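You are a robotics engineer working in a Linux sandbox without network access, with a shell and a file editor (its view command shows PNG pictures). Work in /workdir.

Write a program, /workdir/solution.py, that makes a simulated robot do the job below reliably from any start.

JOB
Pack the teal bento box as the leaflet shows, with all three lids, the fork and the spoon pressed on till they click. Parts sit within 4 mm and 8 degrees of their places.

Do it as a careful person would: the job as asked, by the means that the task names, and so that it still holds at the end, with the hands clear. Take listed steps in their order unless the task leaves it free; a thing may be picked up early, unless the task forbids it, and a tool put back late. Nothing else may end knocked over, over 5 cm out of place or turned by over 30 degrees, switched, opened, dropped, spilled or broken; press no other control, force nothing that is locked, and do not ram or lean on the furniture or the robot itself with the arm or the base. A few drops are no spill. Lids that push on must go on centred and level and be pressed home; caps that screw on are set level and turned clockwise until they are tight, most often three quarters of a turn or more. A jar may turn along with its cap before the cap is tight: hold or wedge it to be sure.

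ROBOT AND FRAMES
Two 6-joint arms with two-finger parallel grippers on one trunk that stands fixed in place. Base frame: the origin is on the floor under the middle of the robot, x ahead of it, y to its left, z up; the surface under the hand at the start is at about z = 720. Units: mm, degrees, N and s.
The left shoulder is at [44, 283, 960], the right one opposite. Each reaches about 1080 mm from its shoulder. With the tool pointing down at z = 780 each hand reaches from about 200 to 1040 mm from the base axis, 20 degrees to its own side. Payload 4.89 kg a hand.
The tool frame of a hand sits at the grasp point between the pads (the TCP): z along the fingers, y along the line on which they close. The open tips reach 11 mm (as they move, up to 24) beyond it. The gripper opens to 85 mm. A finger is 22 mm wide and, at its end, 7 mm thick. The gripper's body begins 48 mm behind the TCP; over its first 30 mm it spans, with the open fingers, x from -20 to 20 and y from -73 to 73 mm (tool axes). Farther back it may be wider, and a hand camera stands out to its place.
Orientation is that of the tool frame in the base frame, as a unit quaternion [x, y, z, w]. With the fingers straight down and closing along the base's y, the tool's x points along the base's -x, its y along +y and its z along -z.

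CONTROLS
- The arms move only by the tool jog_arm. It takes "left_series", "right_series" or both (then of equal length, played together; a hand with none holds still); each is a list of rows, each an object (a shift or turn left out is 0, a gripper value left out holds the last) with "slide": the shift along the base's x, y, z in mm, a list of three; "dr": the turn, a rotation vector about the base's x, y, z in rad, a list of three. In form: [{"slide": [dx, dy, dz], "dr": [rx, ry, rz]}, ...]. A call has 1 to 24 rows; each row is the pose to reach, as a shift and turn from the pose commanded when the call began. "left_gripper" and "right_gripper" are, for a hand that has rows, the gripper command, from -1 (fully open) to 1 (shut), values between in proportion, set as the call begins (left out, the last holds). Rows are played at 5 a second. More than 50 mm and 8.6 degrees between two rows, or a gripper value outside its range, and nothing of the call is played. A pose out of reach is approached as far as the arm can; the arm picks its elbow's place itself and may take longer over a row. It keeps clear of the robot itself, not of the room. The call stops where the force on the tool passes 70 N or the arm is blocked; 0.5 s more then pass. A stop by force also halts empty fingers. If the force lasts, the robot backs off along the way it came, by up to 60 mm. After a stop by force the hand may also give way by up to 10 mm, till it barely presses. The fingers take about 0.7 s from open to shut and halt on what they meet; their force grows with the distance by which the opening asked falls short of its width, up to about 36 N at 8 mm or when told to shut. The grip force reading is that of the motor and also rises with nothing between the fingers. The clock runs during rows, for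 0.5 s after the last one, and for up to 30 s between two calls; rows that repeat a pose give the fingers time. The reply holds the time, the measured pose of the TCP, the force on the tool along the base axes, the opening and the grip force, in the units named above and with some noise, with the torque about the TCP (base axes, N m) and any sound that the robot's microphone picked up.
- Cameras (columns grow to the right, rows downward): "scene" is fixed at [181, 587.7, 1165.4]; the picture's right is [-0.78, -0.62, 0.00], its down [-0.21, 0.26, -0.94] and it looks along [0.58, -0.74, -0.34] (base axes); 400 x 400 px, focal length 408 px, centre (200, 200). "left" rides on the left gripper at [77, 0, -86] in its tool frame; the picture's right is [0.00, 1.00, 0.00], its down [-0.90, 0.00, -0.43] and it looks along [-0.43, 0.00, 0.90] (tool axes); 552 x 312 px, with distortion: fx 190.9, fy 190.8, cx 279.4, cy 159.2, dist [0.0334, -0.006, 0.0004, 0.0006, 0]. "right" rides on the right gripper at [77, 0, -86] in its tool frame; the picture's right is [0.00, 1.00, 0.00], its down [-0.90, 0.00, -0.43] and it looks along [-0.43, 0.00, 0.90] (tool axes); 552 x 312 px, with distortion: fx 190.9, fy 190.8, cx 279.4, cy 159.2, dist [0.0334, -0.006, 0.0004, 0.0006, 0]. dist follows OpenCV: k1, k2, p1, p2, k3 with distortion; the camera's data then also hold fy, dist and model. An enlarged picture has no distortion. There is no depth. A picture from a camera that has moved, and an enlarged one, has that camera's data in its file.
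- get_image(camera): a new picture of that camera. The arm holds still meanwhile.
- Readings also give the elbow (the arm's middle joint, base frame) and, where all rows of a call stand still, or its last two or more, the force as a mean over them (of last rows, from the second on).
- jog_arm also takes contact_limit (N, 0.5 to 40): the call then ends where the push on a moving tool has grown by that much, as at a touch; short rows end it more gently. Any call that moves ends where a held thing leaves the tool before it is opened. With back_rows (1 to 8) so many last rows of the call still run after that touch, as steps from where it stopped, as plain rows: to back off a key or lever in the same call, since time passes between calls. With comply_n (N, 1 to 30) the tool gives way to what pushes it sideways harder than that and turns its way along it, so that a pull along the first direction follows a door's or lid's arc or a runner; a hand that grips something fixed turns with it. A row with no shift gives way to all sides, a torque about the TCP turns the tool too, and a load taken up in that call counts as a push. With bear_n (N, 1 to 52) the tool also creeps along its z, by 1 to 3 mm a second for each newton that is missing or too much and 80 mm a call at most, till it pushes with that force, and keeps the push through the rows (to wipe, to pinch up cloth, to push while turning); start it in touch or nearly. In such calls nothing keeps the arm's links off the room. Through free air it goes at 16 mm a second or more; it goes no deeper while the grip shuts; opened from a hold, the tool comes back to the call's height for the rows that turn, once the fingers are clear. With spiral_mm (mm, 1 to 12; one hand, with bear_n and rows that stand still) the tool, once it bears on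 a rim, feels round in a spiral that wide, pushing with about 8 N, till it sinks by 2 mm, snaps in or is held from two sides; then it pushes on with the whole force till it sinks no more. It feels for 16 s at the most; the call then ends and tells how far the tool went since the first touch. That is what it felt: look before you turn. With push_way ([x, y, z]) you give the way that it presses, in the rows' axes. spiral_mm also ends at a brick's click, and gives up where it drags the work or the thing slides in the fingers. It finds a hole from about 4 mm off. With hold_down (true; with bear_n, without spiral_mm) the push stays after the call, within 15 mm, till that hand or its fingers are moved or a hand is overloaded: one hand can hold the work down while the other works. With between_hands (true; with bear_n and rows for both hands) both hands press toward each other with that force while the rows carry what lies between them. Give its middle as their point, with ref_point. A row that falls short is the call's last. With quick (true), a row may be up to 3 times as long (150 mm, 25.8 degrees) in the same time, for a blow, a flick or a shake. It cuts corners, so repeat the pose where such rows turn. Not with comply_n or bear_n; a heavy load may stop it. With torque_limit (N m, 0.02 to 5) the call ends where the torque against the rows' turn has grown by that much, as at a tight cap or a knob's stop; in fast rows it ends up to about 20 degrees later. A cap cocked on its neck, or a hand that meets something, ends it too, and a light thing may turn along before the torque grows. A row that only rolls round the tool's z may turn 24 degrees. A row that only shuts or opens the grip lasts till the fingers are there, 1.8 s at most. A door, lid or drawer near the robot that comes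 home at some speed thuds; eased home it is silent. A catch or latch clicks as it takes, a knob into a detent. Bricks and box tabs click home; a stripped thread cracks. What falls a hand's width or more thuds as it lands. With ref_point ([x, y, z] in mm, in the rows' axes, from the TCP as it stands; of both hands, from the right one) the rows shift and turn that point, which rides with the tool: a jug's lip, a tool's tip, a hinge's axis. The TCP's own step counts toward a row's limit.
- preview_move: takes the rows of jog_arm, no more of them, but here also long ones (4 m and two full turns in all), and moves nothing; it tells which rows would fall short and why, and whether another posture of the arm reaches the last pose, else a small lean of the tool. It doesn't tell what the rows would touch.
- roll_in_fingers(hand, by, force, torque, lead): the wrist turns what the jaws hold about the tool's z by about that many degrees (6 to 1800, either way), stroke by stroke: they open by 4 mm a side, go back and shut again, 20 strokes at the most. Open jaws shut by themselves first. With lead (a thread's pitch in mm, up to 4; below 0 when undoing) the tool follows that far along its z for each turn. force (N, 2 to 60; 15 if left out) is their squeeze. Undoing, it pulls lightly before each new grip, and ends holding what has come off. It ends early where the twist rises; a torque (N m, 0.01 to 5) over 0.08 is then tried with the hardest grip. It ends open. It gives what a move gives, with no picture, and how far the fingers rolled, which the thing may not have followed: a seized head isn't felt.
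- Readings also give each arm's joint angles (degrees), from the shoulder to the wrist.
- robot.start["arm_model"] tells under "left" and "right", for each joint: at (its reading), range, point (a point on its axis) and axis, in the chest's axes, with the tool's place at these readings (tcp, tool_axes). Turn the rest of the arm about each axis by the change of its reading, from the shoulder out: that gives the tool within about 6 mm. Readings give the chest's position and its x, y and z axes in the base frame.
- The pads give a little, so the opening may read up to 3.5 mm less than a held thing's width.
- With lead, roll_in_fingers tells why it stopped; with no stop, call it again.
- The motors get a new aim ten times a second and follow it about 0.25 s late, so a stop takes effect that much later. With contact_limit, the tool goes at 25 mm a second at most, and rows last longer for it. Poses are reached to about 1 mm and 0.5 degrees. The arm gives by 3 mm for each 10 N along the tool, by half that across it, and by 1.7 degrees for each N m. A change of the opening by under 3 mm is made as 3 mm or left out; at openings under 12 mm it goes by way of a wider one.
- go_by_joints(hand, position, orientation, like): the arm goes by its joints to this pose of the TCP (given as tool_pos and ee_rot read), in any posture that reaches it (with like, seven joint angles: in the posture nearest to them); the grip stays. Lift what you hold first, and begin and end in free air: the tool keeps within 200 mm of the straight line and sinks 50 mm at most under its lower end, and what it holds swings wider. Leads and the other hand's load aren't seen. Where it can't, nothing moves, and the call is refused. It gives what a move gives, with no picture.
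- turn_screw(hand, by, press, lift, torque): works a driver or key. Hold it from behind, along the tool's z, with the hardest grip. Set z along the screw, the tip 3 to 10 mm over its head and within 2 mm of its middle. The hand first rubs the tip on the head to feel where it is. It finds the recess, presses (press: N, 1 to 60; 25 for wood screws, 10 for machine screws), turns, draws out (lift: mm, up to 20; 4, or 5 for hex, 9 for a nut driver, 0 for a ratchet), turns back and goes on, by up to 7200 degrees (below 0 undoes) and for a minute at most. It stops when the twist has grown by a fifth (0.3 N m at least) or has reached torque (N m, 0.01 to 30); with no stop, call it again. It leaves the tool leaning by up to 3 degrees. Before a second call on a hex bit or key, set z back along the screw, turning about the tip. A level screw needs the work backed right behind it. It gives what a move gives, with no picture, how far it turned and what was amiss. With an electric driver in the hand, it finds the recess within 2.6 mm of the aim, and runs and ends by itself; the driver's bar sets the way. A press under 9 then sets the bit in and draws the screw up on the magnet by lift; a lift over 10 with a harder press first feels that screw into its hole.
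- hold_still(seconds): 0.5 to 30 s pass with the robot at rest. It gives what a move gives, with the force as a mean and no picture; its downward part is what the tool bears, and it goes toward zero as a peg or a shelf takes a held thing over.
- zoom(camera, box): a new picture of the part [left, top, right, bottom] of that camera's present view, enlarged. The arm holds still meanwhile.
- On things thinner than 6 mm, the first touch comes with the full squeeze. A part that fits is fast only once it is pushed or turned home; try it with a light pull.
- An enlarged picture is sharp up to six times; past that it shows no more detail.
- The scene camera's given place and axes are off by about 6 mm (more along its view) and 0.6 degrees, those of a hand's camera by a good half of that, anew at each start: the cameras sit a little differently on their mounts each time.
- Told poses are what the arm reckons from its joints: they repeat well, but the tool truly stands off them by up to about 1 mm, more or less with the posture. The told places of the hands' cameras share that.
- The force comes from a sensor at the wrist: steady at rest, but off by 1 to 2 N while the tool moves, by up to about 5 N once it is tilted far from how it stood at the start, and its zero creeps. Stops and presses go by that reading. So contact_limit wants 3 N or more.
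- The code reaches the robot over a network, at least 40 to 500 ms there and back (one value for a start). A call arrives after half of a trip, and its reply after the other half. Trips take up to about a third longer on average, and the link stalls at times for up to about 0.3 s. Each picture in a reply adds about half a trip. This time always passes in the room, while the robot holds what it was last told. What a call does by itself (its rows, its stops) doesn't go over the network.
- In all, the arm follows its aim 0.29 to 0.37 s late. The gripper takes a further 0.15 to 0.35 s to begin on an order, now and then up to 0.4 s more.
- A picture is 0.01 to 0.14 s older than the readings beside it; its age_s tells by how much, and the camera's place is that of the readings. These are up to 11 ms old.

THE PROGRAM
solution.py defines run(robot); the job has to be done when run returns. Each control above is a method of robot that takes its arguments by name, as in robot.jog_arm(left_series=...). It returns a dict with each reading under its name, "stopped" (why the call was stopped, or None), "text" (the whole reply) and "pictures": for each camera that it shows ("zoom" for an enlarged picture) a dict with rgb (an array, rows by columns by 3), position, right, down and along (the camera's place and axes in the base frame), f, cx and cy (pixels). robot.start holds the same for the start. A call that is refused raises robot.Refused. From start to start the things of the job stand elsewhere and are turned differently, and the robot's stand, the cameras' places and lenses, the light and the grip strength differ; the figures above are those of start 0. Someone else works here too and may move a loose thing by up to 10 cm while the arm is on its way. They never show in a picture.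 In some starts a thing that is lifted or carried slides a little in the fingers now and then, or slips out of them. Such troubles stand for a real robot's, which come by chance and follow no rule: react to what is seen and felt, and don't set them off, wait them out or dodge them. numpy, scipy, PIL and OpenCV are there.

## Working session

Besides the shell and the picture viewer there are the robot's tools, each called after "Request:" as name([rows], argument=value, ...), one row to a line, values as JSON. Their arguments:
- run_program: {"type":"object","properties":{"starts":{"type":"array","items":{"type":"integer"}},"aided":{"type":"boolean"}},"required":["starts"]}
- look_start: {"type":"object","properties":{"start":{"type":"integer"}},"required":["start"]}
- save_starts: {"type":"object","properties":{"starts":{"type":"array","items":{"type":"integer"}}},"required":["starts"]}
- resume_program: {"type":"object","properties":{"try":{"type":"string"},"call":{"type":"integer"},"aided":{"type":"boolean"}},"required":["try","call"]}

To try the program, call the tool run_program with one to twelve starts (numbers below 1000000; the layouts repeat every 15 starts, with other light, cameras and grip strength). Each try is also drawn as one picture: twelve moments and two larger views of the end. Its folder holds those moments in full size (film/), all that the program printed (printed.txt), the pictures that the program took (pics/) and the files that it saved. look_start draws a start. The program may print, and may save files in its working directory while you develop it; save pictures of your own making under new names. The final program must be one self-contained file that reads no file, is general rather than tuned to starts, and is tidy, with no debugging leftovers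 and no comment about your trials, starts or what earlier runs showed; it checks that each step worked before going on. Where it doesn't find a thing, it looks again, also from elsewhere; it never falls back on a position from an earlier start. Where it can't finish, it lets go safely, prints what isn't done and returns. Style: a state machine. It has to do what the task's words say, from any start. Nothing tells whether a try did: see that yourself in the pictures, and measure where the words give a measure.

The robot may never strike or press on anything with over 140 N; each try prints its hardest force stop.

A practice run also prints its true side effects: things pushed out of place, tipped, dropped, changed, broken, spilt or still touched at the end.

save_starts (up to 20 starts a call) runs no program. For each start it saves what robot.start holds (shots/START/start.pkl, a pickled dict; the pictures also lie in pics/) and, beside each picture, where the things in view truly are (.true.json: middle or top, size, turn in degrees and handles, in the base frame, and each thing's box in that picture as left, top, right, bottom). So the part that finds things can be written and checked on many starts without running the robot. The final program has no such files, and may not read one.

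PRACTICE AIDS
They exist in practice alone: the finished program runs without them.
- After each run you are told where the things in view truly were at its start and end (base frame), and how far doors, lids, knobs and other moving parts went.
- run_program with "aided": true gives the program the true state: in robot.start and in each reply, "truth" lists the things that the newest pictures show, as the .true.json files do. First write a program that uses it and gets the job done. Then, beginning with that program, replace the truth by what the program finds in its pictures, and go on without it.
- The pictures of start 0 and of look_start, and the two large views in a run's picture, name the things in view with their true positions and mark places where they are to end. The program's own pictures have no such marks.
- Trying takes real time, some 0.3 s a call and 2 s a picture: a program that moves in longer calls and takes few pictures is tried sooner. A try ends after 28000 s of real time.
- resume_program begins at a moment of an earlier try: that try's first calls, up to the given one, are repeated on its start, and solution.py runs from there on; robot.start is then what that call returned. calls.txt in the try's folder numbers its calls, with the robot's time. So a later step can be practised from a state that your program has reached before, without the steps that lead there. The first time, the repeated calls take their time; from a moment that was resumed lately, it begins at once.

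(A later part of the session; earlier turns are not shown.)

View /tmp/m.png

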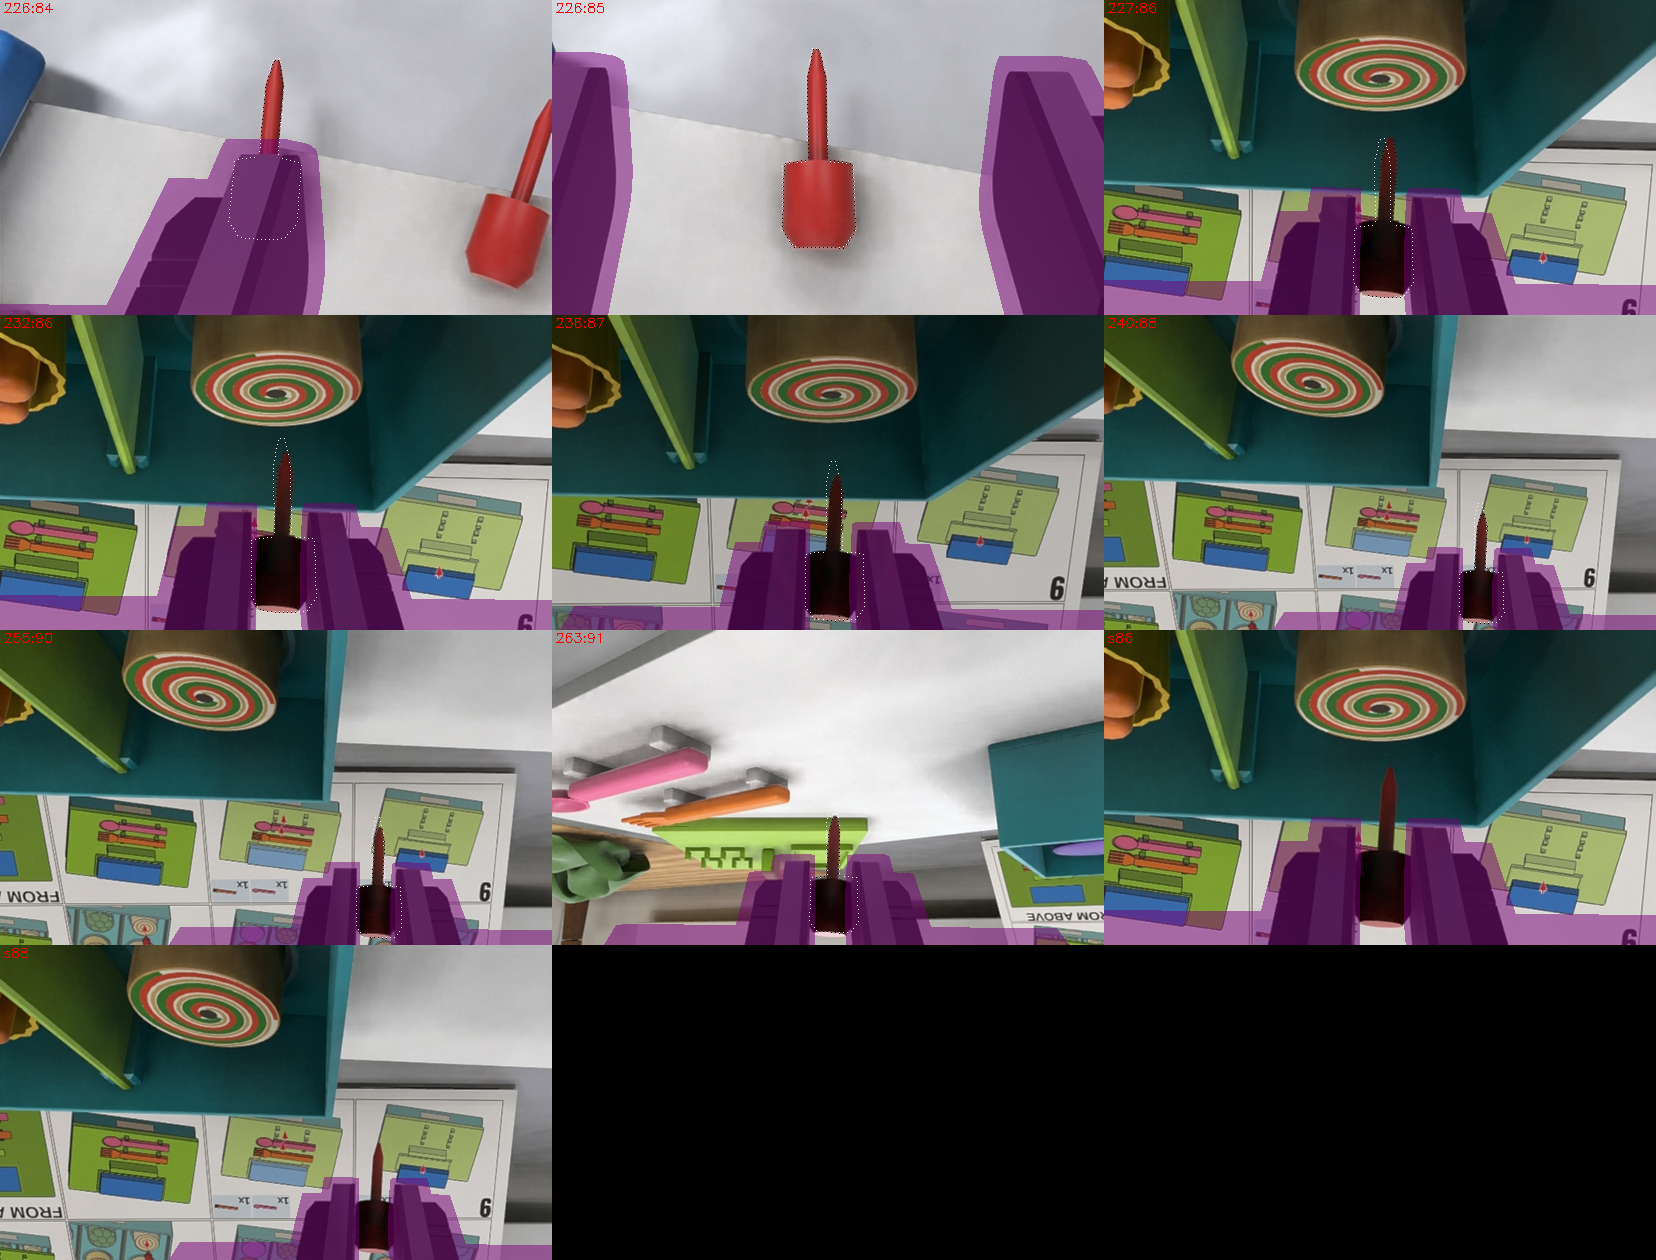

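```bash
cd /workdir && sed -n 1,237p src/c_vision.py
```

```text
# ---------------------------------------------------------------------------------------------
# Pictures
# ---------------------------------------------------------------------------------------------

# Hue from and to, least and greatest saturation.
COLOURS = {
    "teal": (172, 196, 0.30, 1.1), "blue": (194, 228, 0.32, 1.1), "purple": (240, 285, 0.20, 1.1),
    "pink": (322, 349, 0.22, 1.1), "red": (348, 371, 0.30, 1.1), "pepper": (9, 20, 0.33, 1.1),
    "orange": (19, 33, 0.50, 1.1), "yellow": (34, 58, 0.55, 1.1), "tofu": (50, 72, 0.12, 0.42),
    "lime": (71, 95, 0.22, 1.1), "green": (95, 140, 0.28, 1.1), "warm": (-5, 125, 0.17, 1.1),
    "sage": (72, 148, 0.16, 0.40),
}
DARK = ("dark",)


def ramp(value, middle, width):
    return np.clip((value - middle) / width + 0.5, 0, 1)


def share_of(hsv, colours):
    """How much, from 0 to 1, each pixel is of one of the colours."""
    hue, saturation, value = np.moveaxis(hsv, 2, 0)
    if colours == DARK:
        return np.maximum(ramp(-saturation, -0.33, 0.15) * ramp(-value, -0.52, 0.1), ramp(-value, -0.13, 0.04))
    shares = []
    for low, high, least, most in (COLOURS[colour] for colour in colours):
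        off = np.abs((hue - (low + high) / 2 + 180) % 360 - 180)
        shares.append(ramp(-off, (low - high) / 2, 3) * ramp(saturation, least, least / 2) * ramp(-saturation, -most, 0.1))
    return np.minimum(sum(shares), 1) * ramp(value, 0.1, 0.06)


class View:
    """One picture of a hand's camera, taken with the tool at `position`.

    `mount` corrects the camera: a shift and a turn in its own axes, and its focal length.
    """

    def __init__(self, picture, position, mount, white=np.ones(3)):
        axes = np.column_stack([picture["right"], picture["down"], picture["along"]])
        self.tool = pose_of(position, Rotation.from_matrix(axes).as_matrix() @ CAMERA[:3, :3].T)
        self.told_focal = float(picture["f"])
        self.centre = np.array([picture["cx"], picture["cy"]]) - 0.5
        self.rgb = (np.asarray(picture["rgb"]) / (255.0 * white)).astype(np.float32)
        self.smooth = cv2.GaussianBlur(self.rgb, (0, 0), 0.8)
        self.hsv = cv2.cvtColor(self.smooth, cv2.COLOR_RGB2HSV)
        clipped = ramp(self.smooth * white, 0.975, 0.02) * (self.hsv[..., 1:2] > 0.15)
        self.unclipped = cv2.cvtColor(self.smooth * (1 + 0.22 * clipped.astype(np.float32)), cv2.COLOR_RGB2HSV)
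        self.masks = {}
        self.clear = np.ones(self.rgb.shape[:2], np.float32)
        self.set_mount(mount)

    def set_mount(self, mount):
        self.pose = self.tool @ CAMERA @ nudged(np.eye(4), mount)
        self.eye = self.pose[:3, 3]
        self.focal = self.told_focal * (1 + mount[6])

    def depth(self, points):
        return (points - self.eye) @ self.pose[:3, 2]

    def project(self, points):
        local = (points - self.eye) @ self.pose[:3, :3]
        return local[..., :2] / np.maximum(local[..., 2:], 5.0) * self.focal + self.centre

    def on_level(self, pixels, z):
        flat = (np.atleast_2d(pixels) - self.centre) / self.focal
        rays = np.column_stack([flat, np.ones(len(flat))]) @ self.pose[:3, :3].T
        return self.eye + rays * (z - self.eye[2]) / np.minimum(rays[:, 2:], -1e-3)

    def cover(self, points):
        """The mask of the pixels that a convex body covers."""
        mask = np.zeros(self.rgb.shape[:2], np.uint8)
        cv2.fillConvexPoly(mask, cv2.convexHull(np.round(self.project(points)).astype(np.int32)), 1)
        return mask > 0

    def hide(self, points, margin=0.0):
        """Marks what a convex body hides, and `margin` mm around it."""
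        spread = block(*[(-margin, margin)] * 3)
        self.clear[self.cover((points[:, None] + spread).reshape(-1, 3))] = 0

    def mask(self, *colours):
        """How much each pixel is of one of the colours, or would be if the picture were not overexposed."""
        if colours not in self.masks:
            self.masks[colours] = np.maximum(share_of(self.hsv, colours), share_of(self.unclipped, colours))
        return self.masks[colours]

    @staticmethod
    def sample(image, pixels):
        grid = pixels.astype(np.float32).reshape(len(pixels), -1, 2)
        values = cv2.remap(image, grid[..., 0], grid[..., 1], cv2.INTER_LINEAR)
        return values.reshape(pixels.shape[:-1] + image.shape[2:])


def white_of(rgb):
    """The colour cast of a picture, from its bright and nearly grey pixels."""
    pixels = np.asarray(rgb, float).reshape(-1, 3)
    high, low = pixels.max(axis=1), pixels.min(axis=1)
    grey = pixels[(high - low < 0.28 * high) & (high > 100) & (high < 250)]
    return np.median(grey / grey.mean(axis=1, keepdims=True), axis=0) if len(grey) > 500 else np.ones(3)


# ---------------------------------------------------------------------------------------------
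# Fitting outlines
# ---------------------------------------------------------------------------------------------

@dataclass
class Outline:
    """How a thing looks: convex bodies that stand out by colour, and loops drawn on its top.

    Overturned, it shows its `under` loops instead. The `vague` bodies belong to it too, but have no
    edges to go by. `shade` is how much a change of brightness counts as an edge of a body, beside a
    change of colour.
    """
    colours: tuple
    bodies: list
    loops: tuple = ()
    vague: tuple = ()
    under: tuple = ()
    shade: float = 0.1


def walk(points, pixels, step):
    """Evenly spaced points along a closed convex loop, and their outward normals in the picture."""
    closed = np.vstack([pixels, pixels[:1]])
    edges = np.diff(closed, axis=0)
    lengths = np.linalg.norm(edges, axis=1) + 1e-9
    ends = np.concatenate([[0], np.cumsum(lengths)])
    along = np.linspace(0, ends[-1], int(np.clip(ends[-1] / step, 8, 300)), endpoint=False)
    index = np.searchsorted(ends, along, side="right") - 1
    share = ((along - ends[index]) / lengths[index])[:, None]
    spots = points[index] * (1 - share) + points[(index + 1) % len(points)] * share
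    normals = edges[index][:, ::-1] * (1, -1) / lengths[index, None]
    outward = np.sign(np.sum(normals * (pixels[index] - pixels.mean(axis=0)), axis=1))
    return spots, normals * outward[:, None]


def outline_points(outline, pose, view, with_loops=True):
    """The outline's points in the thing's own frame, their normals, and which are silhouette."""
    hulls = []
    for body in [*outline.bodies, *outline.vague]:
        pixels = view.project(apply(pose, body)).astype(np.float32)
        order = cv2.convexHull(pixels, returnPoints=False)[:, 0]
        hulls.append((body[order], pixels[order]))
    found = []
    for number, (points, pixels) in enumerate(hulls[:len(outline.bodies)]):
        spots, normals = walk(points, pixels, 4.0)
        free = np.ones(len(spots), bool)
        for _, other in hulls[:number] + hulls[number + 1:]:
            free &= np.array([cv2.pointPolygonTest(other, tuple(pixel), True) < -2
                              for pixel in view.project(apply(pose, spots))], bool)
        free[0] |= not free.any()
        found.append((spots[free], normals[free], np.ones(free.sum(), bool)))
    eye = apply(inverse(pose), view.eye)
    loops = [loop for loop in outline.loops if eye[2] > loop[0, 2]] + [loop for loop in outline.under if eye[2] < loop[0, 2]]
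    for loop in loops if with_loops else ():
        spots, normals = walk(loop, view.project(apply(pose, loop)), 4.0)
        found.append((spots, normals, np.zeros(len(spots), bool)))
    return [np.concatenate(column) for column in zip(*found)]


def find_edges(outline, pose, view, reach, terrain=None):
    """Seeks the true edge up to `reach` mm beside each outline point that is in plain view."""
    spots, normals, silhouette = outline_points(outline, pose, view, reach < 2.5)
    world = apply(pose, spots)
    pixels, scale = view.project(world), view.focal / np.maximum(view.depth(world), 5.0)
    span = float(np.clip(reach * np.median(scale), 2.0, 60.0))
    offsets = np.arange(-math.ceil(span) - 3, math.ceil(span) + 3.1, 0.5)
    lines = pixels[:, None] + offsets[:, None] * normals[:, None]
    clear = view.sample(view.clear, lines) > 0.99
    inside = view.sample(view.mask(*outline.colours), lines)
    colour = view.sample(view.smooth, lines)
    colour -= np.where(silhouette, 1 - outline.shade, 0.3)[:, None, None] * colour.mean(axis=2, keepdims=True)
    slope = np.linalg.norm(colour[:, 7:-5] - colour[:, 5:-7], axis=2)
    gate = inside[:, :-12] * (1 - inside[:, 12:] * silhouette[:, None]) * clear[:, :-12] * clear[:, 12:]
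    offsets = offsets[6:-6]
    score = np.minimum(slope, 0.02 + 0.2 * slope) * gate * (1 - 0.5 * (offsets / (span + 1)) ** 2)
    best = np.argmax(score, axis=1)
    rows = np.arange(len(best))
    near = np.abs(offsets - offsets[best, None]) <= 1.5
    peak = np.maximum(slope - 0.6 * (slope * near).max(axis=1, keepdims=True), 0) * near + 1e-9 * near
    offset = (peak * offsets).sum(axis=1) / peak.sum(axis=1)
    seen = clear[:, len(clear[0]) // 2 - 6] & clear[:, len(clear[0]) // 2 + 6]
    if outline.colours != DARK:
        seen &= view.sample(view.hsv, pixels - 3 * normals)[:, 2] > 0.11
    if terrain is not None:
        seen &= terrain.shows(world, view.eye)
    good = seen & (score[rows, best] > 0.006)
    return {"spots": spots[good], "normals": normals[good], "scale": scale[good], "seen": int(seen.sum()),
            "pixels": (pixels + offset[:, None] * normals)[good], "all": len(spots)}


def edge_errors(edges, pose, view):
    """How far, in mm, the outline lies outside the edges that were found."""
    gaps = view.project(apply(pose, edges["spots"])) - edges["pixels"]
    return np.sum(gaps * edges["normals"], axis=1) / edges["scale"]


def solve(errors, start, spread, tolerance, prior=None):
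    """Robust least squares; `spread` tells how far each value is expected to lie from the prior."""
    values = np.array(start, float)
    prior = np.zeros(len(values)) if prior is None else prior
    for _ in range(3):
        now = errors(values)
        slopes = np.column_stack([(errors(values + 1e-4 * way) - now) / 1e-4 for way in np.eye(len(values))])
        weights = 1 / (1 + (now / tolerance) ** 2) ** 2
        normal = slopes.T @ (slopes * weights[:, None]) + np.diag(1 / spread ** 2)
        values -= np.linalg.solve(normal, slopes.T @ (weights * now) + (values - prior) / spread ** 2)
    return values


@dataclass
class Fit:
    """A fitted pose, the share of its visible outline that lies on edges, and the share that is visible."""
    pose: np.ndarray
    match: float
    shown: float


def fit(outline, pose, views, spread, reach, terrain=None, axes=np.eye(3)):
    """Moves the outline onto the edges in the views, from up to `reach` mm off.

    `spread` is how far it is expected to move along and about the `axes`, in mm and degrees.
    """
    def moved(step):
        return nudged(pose, np.concatenate([axes @ step[:3], axes @ step[3:]]))

    def errors(step):
        return np.concatenate([edge_errors(edges, moved(step), view) for edges, view in zip(found, views)])

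    spread = np.concatenate([spread[:3], np.radians(spread[3:])]) + 1e-6
    values = np.zeros(6)
    for span in [reach, *np.geomspace(reach, 1.2, 2 + round(math.log2(reach)))]:
        found = [find_edges(outline, moved(values), view, span, terrain) for view in views]
        values = solve(errors, values, spread, span / 2)
    tolerance = np.maximum(0.6, 1 / np.concatenate([edges["scale"] for edges in found]))
    seen, count = (sum(edges[key] for edges in found) for key in ("seen", "all"))
    return Fit(moved(values), np.sum(np.abs(errors(values)) < tolerance) / max(seen, 20), seen / count)
```

```bash
cd /workdir && sed -n 1,200p src/g_find.py
```

```text
# ---------------------------------------------------------------------------------------------
# Finding the box and the parts
# ---------------------------------------------------------------------------------------------

def find_box(view):
    """The box's pose from one picture, or None."""
    teal = ((view.mask("teal") > 0.5) & (view.clear > 0)).astype(np.uint8)
    count, labels, stats, _ = cv2.connectedComponentsWithStats(teal)
    for label in 1 + np.argsort(-stats[1:count, cv2.CC_STAT_AREA])[:3]:
        points = view.on_level(np.argwhere(labels == label)[:, ::-1], BOARD_Z + RIM / 2)
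        middle, _, angle = cv2.minAreaRect(points[:, :2].astype(np.float32))
        starts = [shift(*middle, BOARD_Z) @ turn("z", (about + 90) % 180 - 90) for about in (angle, angle + 90)]
        best = max((fit(BOX, start, [view], (30, 30, 8, 0, 0, 10), 25) for start in starts), key=lambda one: one.match)
        if best.match > 0.55 and best.shown > 0.6:
            return shift(z=BOARD_Z - best.pose[2, 3]) @ best.pose
    return None


def calibrate(views, box):
    """Fits the camera's mount and the box's pose to pictures of the box and the hand's own pads."""
    def errors(values):
        for view in views + pad_views:
            view.set_mount(values[:7])
        pose = nudged(box, values[7:])
        return np.concatenate([edge_errors(edges, pose, view) for edges, view in zip(on_box, views)]
                              + [edge_errors(edges, view.tool, view) for edges, view in zip(on_pads, pad_views)])

    spread = np.array([4, 4, 4, 0.01, 0.01, 0.01, 0.004, 15, 15, 0.3, 1e-6, 1e-6, 0.03])
    values, pad_views = np.zeros(13), [copy(view) for view in views]
    for reach in (12, 9, 6, 4, 3, 2, 1.5, 1.2):
        on_box, on_pads = [], []
        for view, pad_view in zip(views, pad_views):
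            bodies = finger_bodies(view.width)
            for one, hiding, margin in ((view, bodies, reach / 2), (pad_view, bodies[2:], 1.0)):
                one.set_mount(values[:7])
                one.clear = np.ones_like(one.clear)
                for body in hiding:
                    one.hide(apply(one.tool, body), margin)
            on_box.append(find_edges(BOX, nudged(box, values[7:]), view, reach))
            on_pads.append(find_edges(Outline(DARK, bodies[:2], shade=1), view.tool, pad_view, reach * 0.7))
        values = solve(errors, values, spread, reach / 2)
    seen = sum(edges["seen"] for edges in on_box + on_pads)
    return values[:7], Fit(nudged(box, values[7:]), np.sum(np.abs(errors(values)) < 0.8) / max(seen, 1), 1.0)


def plainest(*fits):
    """The first of the fits that matches about as well as any."""
    best = max(one.match for one in fits)
    return next(one for one in fits if one.match >= best - 0.05 - 0.3 * (1 - best))


def levelled(kind, pose, levels=()):
    """The pose, turned level about the thing's middle and set down on the nearest of the levels."""
    frame = resting_frame(kind, pose)[1]
    middle = apply(inverse(frame) @ pose, kind.middle)
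    flat = shift(*apply(pose, kind.middle)) @ turn("z", heading(frame)) @ shift(*-middle)
    flat[2, 3] = min(levels, key=lambda level: abs(level - flat[2, 3]), default=flat[2, 3])
    return flat @ inverse(frame) @ pose


def measure(kind, pose, views, terrain, levels, reach=8.0):
    """Fits a thing near the pose: flat on one of the levels, unless it plainly lies otherwise."""
    def fit_from(start, reach, rise, tilt):
        return fit(kind.outline, start, views, (reach, reach, rise, tilt, tilt, 10), reach, terrain)

    level = fit_from(levelled(kind, pose), reach, 4, 0)
    free = max(fit_from(level.pose, 2.4, 3, 10), fit_from(pose, 3, 3, 10), fit_from(pose, reach, reach, 10),
               key=lambda one: one.match)
    level = max(level, fit_from(levelled(kind, free.pose), 2.4, 3, 0), key=lambda one: one.match)
    possible = [one for one in (level, free) if apply(one.pose, kind.points)[:, 2].min() > min(levels) - 2.5]
    return plainest(fit_from(levelled(kind, level.pose, levels), 2.4, 0, 0), *possible)


def measure_held(kind, held, width, view, others):
    """Fits a thing between the pads, where it may have slid or even swung; poses are in the tool frame."""
    def fit_within(spread, reach):
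        return fit(kind.outline, view.tool @ held @ shape, [view], spread, reach, axes=view.tool[:3, :3])

    view = without_lookalikes(view, kind, others)
    squash = min((view.width + 1.2) / width, 1) if kind.give else 1
    shape = pose_of(rotation=held[:3, :3].T @ np.diag([1, squash, 1]) @ held[:3, :3])
    shape = shift(*kind.middle) @ shape @ shift(*-kind.middle)
    slides = [fit_within((3, 0.1, 3, 0, 0, 0), reach) for reach in (6, 12)]
    slid = plainest(fit_within((0.5, 0.1, 0.2, 0, 0, 0), 2), *(one for one in slides if one.match > 0.7))
    swung = plainest(*(fit_within((size, 0.3, size, 1, 2.5 * size, 1), reach) for size, reach in ((4, 4), (6, 9), (10, 18))))
    swing = math.degrees(np.linalg.norm(turn_between(slid.pose, swung.pose)))
    best = swung if swung.match > max(slid.match + 0.05 + 0.015 * min(swing, 16), 0.7) else slid
    return Fit(inverse(view.tool) @ best.pose @ np.linalg.inv(shape), best.match, best.shown)


def colour_share(kind, pose, views, terrain):
    """The share of the thing's visible inside that has its colours, in the view that shows most of them."""
    points = apply(pose, kind.filling)
    shares = [0.0]
    for view in views:
        pixels = view.project(points)
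        seen = (view.sample(view.clear, pixels) > 0.99) & terrain.shows(points, view.eye)
        if seen.mean() > 0.3:
            shares.append(float(view.sample(view.mask(*kind.outline.colours), pixels)[seen].mean()))
    return max(shares)


def believable(kind, found, views, terrain):
    """Whether a fit's outline lies on edges; a patchy one will do if the colour is right throughout."""
    return found.match >= max(0.35, 0.78 - 0.6 * colour_share(kind, found.pose, views, terrain))


def still_there(thing, views, terrain):
    """False if the views plainly show that the thing is no longer where it was."""
    points = apply(thing.pose, thing.kind.skin)
    if np.mean(terrain.height(points) > points[:, 2]) > 0.7:
        return True
    found = fit(thing.kind.outline, thing.pose, views, (2, 2, 0, 0, 0, 2), 3, terrain)
    return found.shown < 0.25 or (distance(found.pose, thing.pose) < 3 and believable(thing.kind, found, views, terrain))


def apart(box, other):
    """How far the box's corners lie apart in two poses."""
    return np.linalg.norm(apply(box, OPEN_BOX.points) - apply(other, OPEN_BOX.points), axis=1).max()


def measure_box(box, views):
    """The pose of the open box, if the views show that it has been pushed; else the given pose."""
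    found = fit(BOX, box, views, (8, 8, 0, 0, 0, 4), 8)
    if found.match < 0.6:
        others = [fit(BOX, start, views, (8, 8, 0, 0, 0, 4), 8) for start in map(find_box, views) if start is not None]
        found = max([found] + others, key=lambda one: one.match)
    pose = max((found.pose @ turn("z", about) for about in (0, 180)), key=lambda pose: pose[:3, 0] @ box[:3, 0])
    return pose if found.match > 0.55 and apart(pose, box) > 1.5 else box


def without_lookalikes(view, kind, things, streaked=False):
    """The view, with the things that have the kind's colours marked as hiding what they cover.

    If asked, so are those that are only `streaked` with them, save where a solid patch of the colours shows.
    """
    masked, colours = copy(view), view.mask(*kind.outline.colours)
    masked.clear = view.clear.copy()
    for thing in things:
        pixels = view.project(apply(thing.pose, thing.kind.skin))
        similar = thing.kind is kind or view.sample(colours - 0.4, pixels) @ view.sample(view.clear, pixels) > 0
        similar |= streaked and (kind, thing.kind) == (BROCCOLI_CUP, DIVIDER)
        if (similar or streaked and (kind, thing.kind) == (PICK, WRAP)) and view.depth(thing.middle) > thing.kind.radius + 20:
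            before = masked.clear.copy()
            for body in thing.bodies():
                masked.hide(body, 1.5)
            if not similar:
                size = math.ceil(6 * view.focal / view.depth(thing.middle))
                patches = cv2.morphologyEx((colours > 0.5).astype(np.uint8), cv2.MORPH_OPEN, np.ones((size, size)))
                masked.clear = np.where(widened(patches, size // 2), before, masked.clear)
    return masked


class Likeness:
    """Rates many poses of a thing at once by how its colours fill the views around a spot."""

    WAYS = circle(1, 0, 12)[:, :2]

    def __init__(self, kind, spot, views, terrain):
        self.kind, self.corner = kind, spot[:2] - (kind.radius + 90)
        ticks = np.arange(0, 2 * kind.radius + 180, 1.5)
        cells = block(ticks + self.corner[0], ticks + self.corner[1], (0,))
        self.heights = terrain.height(cells).reshape(len(ticks), -1).astype(np.float32)
        self.sights = [sight for sight in (self.sight(view, spot) for view in views) if sight]

    def ground(self, points):
        cells = np.clip(np.round((points[..., :2] - self.corner) / 1.5).astype(int), 0, len(self.heights) - 1)
        return self.heights[cells[..., 0], cells[..., 1]]

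    def sight(self, view, spot):
        """What a view tells: the thing's blob, the distance from it, and down to what height each pixel sees."""
        scale = view.focal / view.depth(spot)
        blob = ((view.mask(*self.kind.outline.colours) > 0.5) & (view.clear > 0)).astype(np.uint8)
        blob = cv2.morphologyEx(blob, cv2.MORPH_OPEN, np.ones((3, 3)))
        _, labels, stats, middles = cv2.connectedComponentsWithStats(cv2.morphologyEx(blob, cv2.MORPH_CLOSE, np.ones((5, 5))))
        areas = stats[:, cv2.CC_STAT_AREA] / scale ** 2
        areas *= np.linalg.norm(middles - view.project(spot), axis=1) / scale < self.kind.radius + 30
        areas[0] = 0
        if areas.max() < 25:
            return None
        blob = (areas > 0.2 * areas.max())[labels]
        outside = cv2.distanceTransform((~blob & (view.clear > 0)).astype(np.uint8), cv2.DIST_L2, 3) / scale
        pixels = np.argwhere(np.ones_like(blob[::3, ::3]))[:, ::-1] * 3
        floor = np.full(len(pixels), TABLE_Z - 20, np.float32)
        for z in np.arange(self.heights.min(), min(self.heights.max(), BOARD_Z + 90), 1.5):
            floor[self.ground(view.on_level(pixels, z)) >= z - 0.1] = z
        floor = cv2.resize(floor.reshape(blob[::3, ::3].shape), None, fx=3, fy=3, interpolation=cv2.INTER_NEAREST)
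        inside = np.argwhere(blob)[:, ::-1]
        return view, scale, outside, floor, (inside @ self.WAYS.T).max(axis=0), inside.mean(axis=0)

    def middle(self):
        """The point nearest to the rays through the middles of the blobs."""
        matrix, target = 1e-4 * np.eye(3), np.zeros(3)
        for view, *_, pixel in self.sights:
            point = view.on_level(pixel, BOARD_Z + 20)[0]
            off_ray = np.eye(3) - 0.98 * np.outer(*[unit(point - view.eye)] * 2)
            matrix, target = matrix + off_ray, target + (off_ray + 1e-4 * np.eye(3) / len(self.sights)) @ point
        return np.linalg.solve(matrix, target)
```

```bash
cd /workdir && cat dev/vf.py; ls dev; grep -n "PICK" src/d_parts.py; grep -n "def picture" -A22 src/f_hand.py
```

```text
import sys; sys.path.insert(0,'/workdir/dev')
from lib import *
# vf.py run fitno...   draws the fits ; 'sN' = plain shot N
run=sys.argv[1]; V=shots(run); F=pickle.load(open(f'/workdir/runs/{run}/fits.pkl','rb')); ims=[]
for a in sys.argv[2:]:
    if a[0]=='s': im=show(V[int(a[1:])]); cv2.putText(im,a,(3,12),0,.45,(0,0,255),1); ims.append(im); continue
    f=F[int(a)]; o=BOX if f['kind']=='BOX' else globals()[f['kind']].outline
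    for n in f['views']:
        im=draw(V[n],o,f['pose']); cv2.putText(im,f'{a}:{n}',(3,12),0,.45,(0,0,255),1); ims.append(im)
grid(ims,3)
audit.py
build.sh
colors.py
dbg.py
ed.py
g1.py
g2.py
g3.py
g4.py
g5.py
g6.py
g7.py
g8.py
h0.py
h1.py
leaf.py
leaf2.py
lg.sh
lib.py
m1.py
m2.py
m3.py
m4.py
m5.py
m6.py
mont.py
ortho.py
src_019
src_020
src_023
src_024
src_025
src_026
src_027
src_028
src_029
t1.py
t10.py
t11.py
t12.py
t13.py
t14.py
t2.py
t3.py
t4.py
t5.py
t6.py
t7.py
t8.py
t9.py
vf.py
x_drop.py
x_grip.py
x_stop.py
193:DIVIDER, POT_LID, WRAP, PICK = divider(), pot_lid(), wrap(), pick()
173:    def picture(self, left, top, right, bottom):
174-        """An enlarged picture of that part of the camera's view, with the fingers marked as hiding it."""
175-        reply = self.robot.zoom(camera=self.name, box=[int(left), int(top), int(right), int(bottom)])
176-        picture = reply["pictures"]["zoom"]
177-        self.listen(reply)
178-        if self.white is None:
179-            self.white = white_of(picture["rgb"])
180-        view = View(picture, self.pose[:3, 3], self.mount, self.white)
181-        view.width, self.pose = self.width, view.tool
182-        for body in finger_bodies(self.width):
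183-            view.hide(apply(view.tool, body), 1.5)
184-        return view
185-
186-    def pixels_of(self, points, pose):
187-        """Where the points lie in the camera's whole view when the tool is at the pose."""
188-        local = apply(inverse(pose @ CAMERA @ nudged(np.eye(4), self.mount)), points)
189-        return local[:, :2] / np.maximum(local[:, 2:], 30) * self.lens["f"] + (self.lens["cx"], self.lens["cy"])
190-
191-    def drawn_back(self, pose, points):
192-        """The pose, raised and shifted toward the camera's side until the view takes in all the points."""
193-        for _ in range(6):
194-            pixels = self.pixels_of(points, pose)
195-            if np.all((pixels > 0) & (pixels < self.view_size)):
```

```bash
cd /workdir && cat dev/lib.py; sed -n 1,135p src/d_parts.py; grep -n "def pick" -A14 src/d_parts.py
```

```text
import pickle,sys,numpy as np,cv2
np.set_printoptions(precision=2,suppress=True,linewidth=160)
import glob
for _f in sorted(glob.glob('/workdir/src/[a-y]_*.py')): exec(compile(open(_f).read(),_f,'exec'))
def load(run): return pickle.load(open(f'/workdir/runs/{run}/pics.pkl','rb'))
def draw(view,outline,pose,reach=2,s=1):
    im=(np.clip(view.rgb,0,1)*255).astype('u1')[...,::-1].copy()
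    im[view.clear<1]=im[view.clear<1]//2+np.array([60,0,60],'u1')
    im=cv2.resize(im,None,fx=s,fy=s)
    sp,_,_=outline_points(outline,pose,view)
    for u in view.project(apply(pose,sp)): cv2.circle(im,tuple(int(round((a+.5)*s-.5)) for a in u),0,(255,255,255),1+(s>1))
    e=find_edges(outline,pose,view,reach)
    for u in e['pixels']: cv2.circle(im,tuple(int(round((a+.5)*s-.5)) for a in u),0,(0,0,0),1)
    return im
def grid(ims,n,out='/tmp/m.png'):
    H=max(i.shape[0] for i in ims);W=max(i.shape[1] for i in ims)
    o=np.zeros((H*((len(ims)+n-1)//n),W*n,3),np.uint8)
    for k,i in enumerate(ims): o[k//n*H:k//n*H+i.shape[0],k%n*W:k%n*W+i.shape[1]]=i
    cv2.imwrite(out,o)
def mortho(view,pose,xr,yr,s=4,grid=10):
    import ortho
    p=dict(position=view.eye,right=view.pose[:3,0],down=view.pose[:3,1],along=view.pose[:3,2],f=view.focal,cx=view.centre[0]+.5,cy=view.centre[1]+.5,rgb=(np.clip(view.rgb,0,1)*255).astype('u1'))
    return ortho.ortho(p,pose[:3,3],pose[:3,0],pose[:3,1],xr,yr,s,grid)
def shapefit(mk,shape0,sspread,pose0,pspread,views,mount=None,reaches=(10,6,3,1.5,1,1),mspread=None):
    """fit shape params + pose (+ mount); outline points are re-linearised via the shape's numeric derivative"""
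    ns=len(shape0); x=np.r_[np.zeros(6),shape0,mount if mount is not None else []]
    prior=np.r_[np.zeros(6),shape0,np.zeros(6) if mount is not None else []]
    sp=np.r_[pspread,sspread,([4,4,4,.01,.01,.01] if mspread is None else mspread) if mount is not None else []]
    for reach in reaches:
        if mount is not None:
            for v in views: v.set_mount(x[-6:])
        o=mk(*x[6:6+ns]); pose=nudged(pose0,x[:6])
        E=[find_edges(o,pose,v,reach) for v in views]
        V0=np.vstack(list(o.bodies)+list(o.loops)); D=[]
        for k in range(ns):
            y=x[6:6+ns].copy(); y[k]+=1e-3; o2=mk(*y); D.append((np.vstack(list(o2.bodies)+list(o2.loops))-V0)/1e-3)
        DE=[]
        for e in E:
            d=np.linalg.norm(e['spots'][:,None]-V0,axis=2)
            # on a segment between two vertices: find the pair
            W=np.zeros_like(d)
            for i in range(len(d)):
                c=np.argsort(d[i])[:min(len(V0),250)]; a=c[0]
                u=V0[c]-V0[a]; L=np.linalg.norm(u,axis=1)+1e-9; t=np.clip(u@(e['spots'][i]-V0[a])/L**2,0,1)
                r=np.linalg.norm(V0[a]+t[:,None]*u-e['spots'][i],axis=1); j=np.argmin(r)
                W[i,a]+=1-t[j]; W[i,c[j]]+=t[j]
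            DE.append(np.array([W@dk for dk in D]).reshape(ns,len(d),3))
        x0=x.copy()
        def err(x):
            out=[]
            for v,e,de in zip(views,E,DE):
                if mount is not None: v.set_mount(x[-6:])
                e2=dict(e); e2['spots']=e['spots']+np.tensordot(x[6:6+ns]-x0[6:6+ns],de,1)
                out.append(edge_errors(e2,nudged(pose0,x[:6]),v))
            return np.concatenate(out)
        x=solve(err,x,sp,reach/2,prior)
    r=err(x)
    return nudged(pose0,x[:6]),x[6:6+ns],x[6+ns:],(np.median(abs(r)),len(r),sum(e['seen'] for e in E))
M0=np.r_[-1.05,-0.05,-4.3,np.radians([.125,-.37,-.18]),0.0005]
def mkview(p,h='right',m=M0,white=np.ones(3)):
    v=View(p,p['state'][h+'_tool_pos'],m,white); v.w=p['state'][h+'_grip_width']; return v
def tri(vs,px):
    A=np.zeros((3,3));b=np.zeros(3);L=[]
    for v,u in zip(vs,px):
        d=unit(v.pose[:3,:3]@np.r_[(np.array(u)-v.centre)/v.focal,1]); Q=np.eye(3)-np.outer(d,d); A+=Q;b+=Q@v.eye;L.append((Q,v.eye))
    x=np.linalg.solve(A,b); return x,[round(float(np.linalg.norm(Q@(x-e))),2) for Q,e in L]
class shots:
    def __init__(self,run): self.S=pickle.load(open(f'/workdir/runs/{run}/shots.pkl','rb'))
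    def __len__(self): return len(self.S)
    def __getitem__(self,i):
        if isinstance(i,slice): return [self[j] for j in range(*i.indices(len(self)))]
        s=self.S[i]; p=dict(s['p']); p['rgb']=cv2.imdecode(p['jpg'],1)
        v=View(p,s['pos'],s['mount'],s['white']); v.width=s['w']; v.hand=s['hand']; v.call=s['call']; v.truth=s["truth"]; v.state=s["state"]
        for body in finger_bodies(v.width): v.hide(apply(v.tool,body),1.5)
        return v
def pk(run,name): return pickle.load(open(f'/workdir/runs/{run}/{name}.pkl','rb'))
def show(v):
    im=(np.clip(v.rgb,0,1)*255).astype('u1')[...,::-1].copy(); im[v.clear<1]=im[v.clear<1]//2+np.array([60,0,60],'u1'); return im


# ---------------------------------------------------------------------------------------------
# The box and its parts. Each rests on its own z = 0, with its long side along x.
# ---------------------------------------------------------------------------------------------

TABLE_Z, BOARD_Z = 720.0, 729.0
BOARD = (-205, 125), (-420, 420)
FLOOR, RIM = 4.0, 48.0
SEAT_X, SEAT_Y, SLOT_Y = 37.0, 75.0, 37.0
BOX = Outline(("teal",), [block((-78.8, 78.8), (-113.8, 113.8), (0, RIM))])


def frame_walls(half_x, half_y, thickness, zs):
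    return ([block((-half_x, half_x), (side * half_y, side * (half_y - thickness)), zs) for side in (1, -1)]
            + [block((side * half_x, side * (half_x - thickness)), (-half_y, half_y), zs) for side in (1, -1)])


def box_solids():
    ribs = [block((x * 68, x * 76), (y * 31, y * 43), (0, 40)) for x in (1, -1) for y in (1, -1)]
    seats = [circle(26, 7, 10) + (x, y, 0) for x in (SEAT_X, -SEAT_X) for y in (SEAT_Y, 0, -SEAT_Y)]
    return [block((-79, 79), (-114, 114), (0, FLOOR))] + frame_walls(79, 114, 3, (0, RIM)) + ribs + seats


def fixtures():
    """What stands fast on the board. The board's frame is that of the box as it is laid out."""
    rests = [block((-176, -84), (y - 5, y + 5), (0, 8)) for y in (-289, -225)]
    racks = [block((x - 9, x + 9), (352, 403), (0, 12)) for x in (-25, 65)]
    return [block((-165, -135), (-5, 85), (0, 23))] + rests + racks


ROUND = tuple(range(0, 360, 5))
ANY_WAY, ACROSS, LENGTHWISE = ROUND[::3], (0, 180), (90, 270)
TILTS = (0, 8, -8, 16, -16, 24, -24, 32, -32, 40, -40, 48, -48, 56, -56)
UPRIGHT, LYING, ON_SIDE, OVERTURNED = np.eye(4), turn("y", 90), turn("x", 90), turn("x", 180)


@dataclass(frozen=True)
class Hold:
    """Where the jaws take a resting thing.

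    They meet faces that lie `width` apart and end at height `top`, and reach down to height `low`.
    They stand at one of the `stations` along x and close along y, turned by one of the `turns` and
    then shifted by one of the `offsets`. They lean by one of the `tilts`, round a lying cylinder also
    sideways by the `rolls`. For a thin edge they `sink` further, until they feel the ground.
    A hold that is a makeshift has a `cost` of its own.
    """
    width: float
    low: float
    top: float
    stations: tuple = (0,)
    turns: tuple = ACROSS
    offsets: tuple = ((0, 0),)
    tilts: tuple = TILTS
    rolls: tuple = (0,)
    sink: float = 0.0
    cost: float = 0.0


@dataclass
class Rest:
    """A way for a thing to lie: its pose over the origin, and the holds that it then offers."""
    pose: np.ndarray
    holds: list


@dataclass(eq=False)
class Kind:
    """A sort of part. It looks the same after each of its `turns` about z, if `reversible` also overturned.

    The first of its `rests` is how it is laid out; it then shows none of the `tints` that its colours
    take on in the box's shade. A soft one is squeezed by `give` mm only.
    """
    name: str
    outline: Outline
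    rests: list
    turns: tuple = (0,)
    solids: list = None
    reversible: bool = False
    give: float = 0.0
    tints: tuple = ()

    def __post_init__(self):
        self.colours, self.solids = self.outline.colours, self.solids or self.outline.bodies
        self.outline.colours += self.tints
        self.points = np.vstack(self.solids)
        self.middle = (self.points.min(axis=0) + self.points.max(axis=0)) / 2
        self.radius = float(np.linalg.norm(self.points - self.middle, axis=1).max())
        self.rests = [Rest(self.settled(rest.pose), rest.holds) for rest in self.rests]
        self.shell = shell(*zip(self.points.min(axis=0), self.points.max(axis=0)), 15)
        self.skin = skin(self.solids, 160)
        body = self.outline.bodies[0]
        spots = body[np.linspace(0, len(body) - 1, 24).astype(int)]
        self.filling = np.vstack([share * spots + (1 - share) * body.mean(axis=0) for share in (0.2, 0.4, 0.6, 0.8)])

    def settled(self, pose):
        """A pose turned like the given one, with the middle over the origin and the lowest point at z = 0."""
        x, y, _ = apply(pose, self.middle)
        return shift(-x, -y, -apply(pose, self.points)[:, 2].min()) @ pose

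    def turned(self, pose, about):
        """The pose after a turn of the thing about its middle, in its own axes."""
        return pose @ shift(*self.middle) @ about @ shift(*-self.middle)


def spread_out(step, count):
    return (0, *(side * step * number for number in range(1, count + 1) for side in (1, -1)))


def divider():
    rests = [Rest(UPRIGHT, [Hold(3, 19, 36, spread_out(14, 3))]),
             Rest(ON_SIDE, [Hold(36, 2.6, 4, spread_out(14, 4), tilts=TILTS[:9], sink=7)])]
    outline = Outline(("lime",), [block((-75, 75), (-1.5, 1.5), (0, 36))])
    return Kind("divider", outline, rests, (0, 180), reversible=True, tints=("green",))


def pot(name, colour, *tints):
    outline = Outline((colour,), [turned_body((23.6, 21.3), (23.6, 28.3))], [circle(23.6, 28.3), circle(21, 28.3)],
                      [turned_body((21.3, 0), (21.3, 22))], [circle(21, 0)])
    by_rim = Hold(5, 23.3, 28.3, (0,), ANY_WAY, ((0, 21),), TILTS[:3], cost=40)
    rests = [Rest(UPRIGHT, [Hold(47, 16, 28, turns=ANY_WAY), by_rim]),
             Rest(LYING, [Hold(47, 13, 34, (10,)), Hold(28.3, 22, 46, turns=LENGTHWISE)]),
             Rest(OVERTURNED, [Hold(42.6, 12, 28, turns=ANY_WAY)])]
    return Kind(name, outline, rests, ROUND, [turned_body((21, 0), (23.5, 21), (23.5, 28.3))], tints=tints)


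def pot_lid():
    outline = Outline(("purple",), [turned_body((26.7, 0), (26.8, 9.5))], [circle(26.8, 9.5)],
                      under=[circle(26.7, 0), circle(24.4, 0)])
    across, by_rim = Hold(53.6, 1.5, 9.5, turns=ANY_WAY), Hold(5, 3.5, 9.5, (0,), ANY_WAY, ((0, 24.5),), TILTS[:3])
    rests = [Rest(UPRIGHT, [across]), Rest(LYING, [Hold(53.6, 17, 37), Hold(9.5, 36, 53, turns=LENGTHWISE)]),
             Rest(OVERTURNED, [across, by_rim])]
    return Kind("pot lid", outline, rests, ROUND)


150:def pick():
151-    head, stem = turned_body((6.35, 21.3), (6.35, 32.4), (4.4, 35)), turned_body((0.65, 0), (1.75, 5.6), (1.75, 22))
152-    askew = tuple((along, 0) for along in spread_out(3.3, 2))
153-    lying = [Hold(12.7, 1.2, 9, (11.5, 7.5, 3.5)), Hold(12.7, 3.8, 8, (11.5, 7.5), rolls=(0, 8, -8), sink=2),
154-             Hold(35, 1.2, 9, turns=LENGTHWISE), Hold(35, 3.8, 9, (0,), LENGTHWISE, askew, TILTS[:5], sink=3),
155-             Hold(3.5, 3.8, 8, (-10.5, -13), sink=4)]
156-    rests = [Rest(LYING, lying), Rest(UPRIGHT, [Hold(12.7, 23, 33, turns=ANY_WAY)]),
157-             Rest(OVERTURNED, [Hold(12.7, 3, 13, turns=ANY_WAY), Hold(3.5, 17, 28, (0,), ANY_WAY, askew, TILTS[:11])])]
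158-    return Kind("pick", Outline(("red",), [head, stem]), rests, ROUND)
159-
160-
161-def big_lid():
162-    plate = block((-117.8, 117.8), (-82.8, 82.8), (0, 10.8))
163-    tray = [wall + (0, -TRAY_Y, 0) for wall in frame_walls(64.3, 27.4, 2.7, (11, 16.6))]
164-    clips = [block((x - 4, x + 4), (y - 10.5, y + 10.5), (11, 25)) for x in (-18, 46) for y in (FORK_Y, SPOON_Y)]
```

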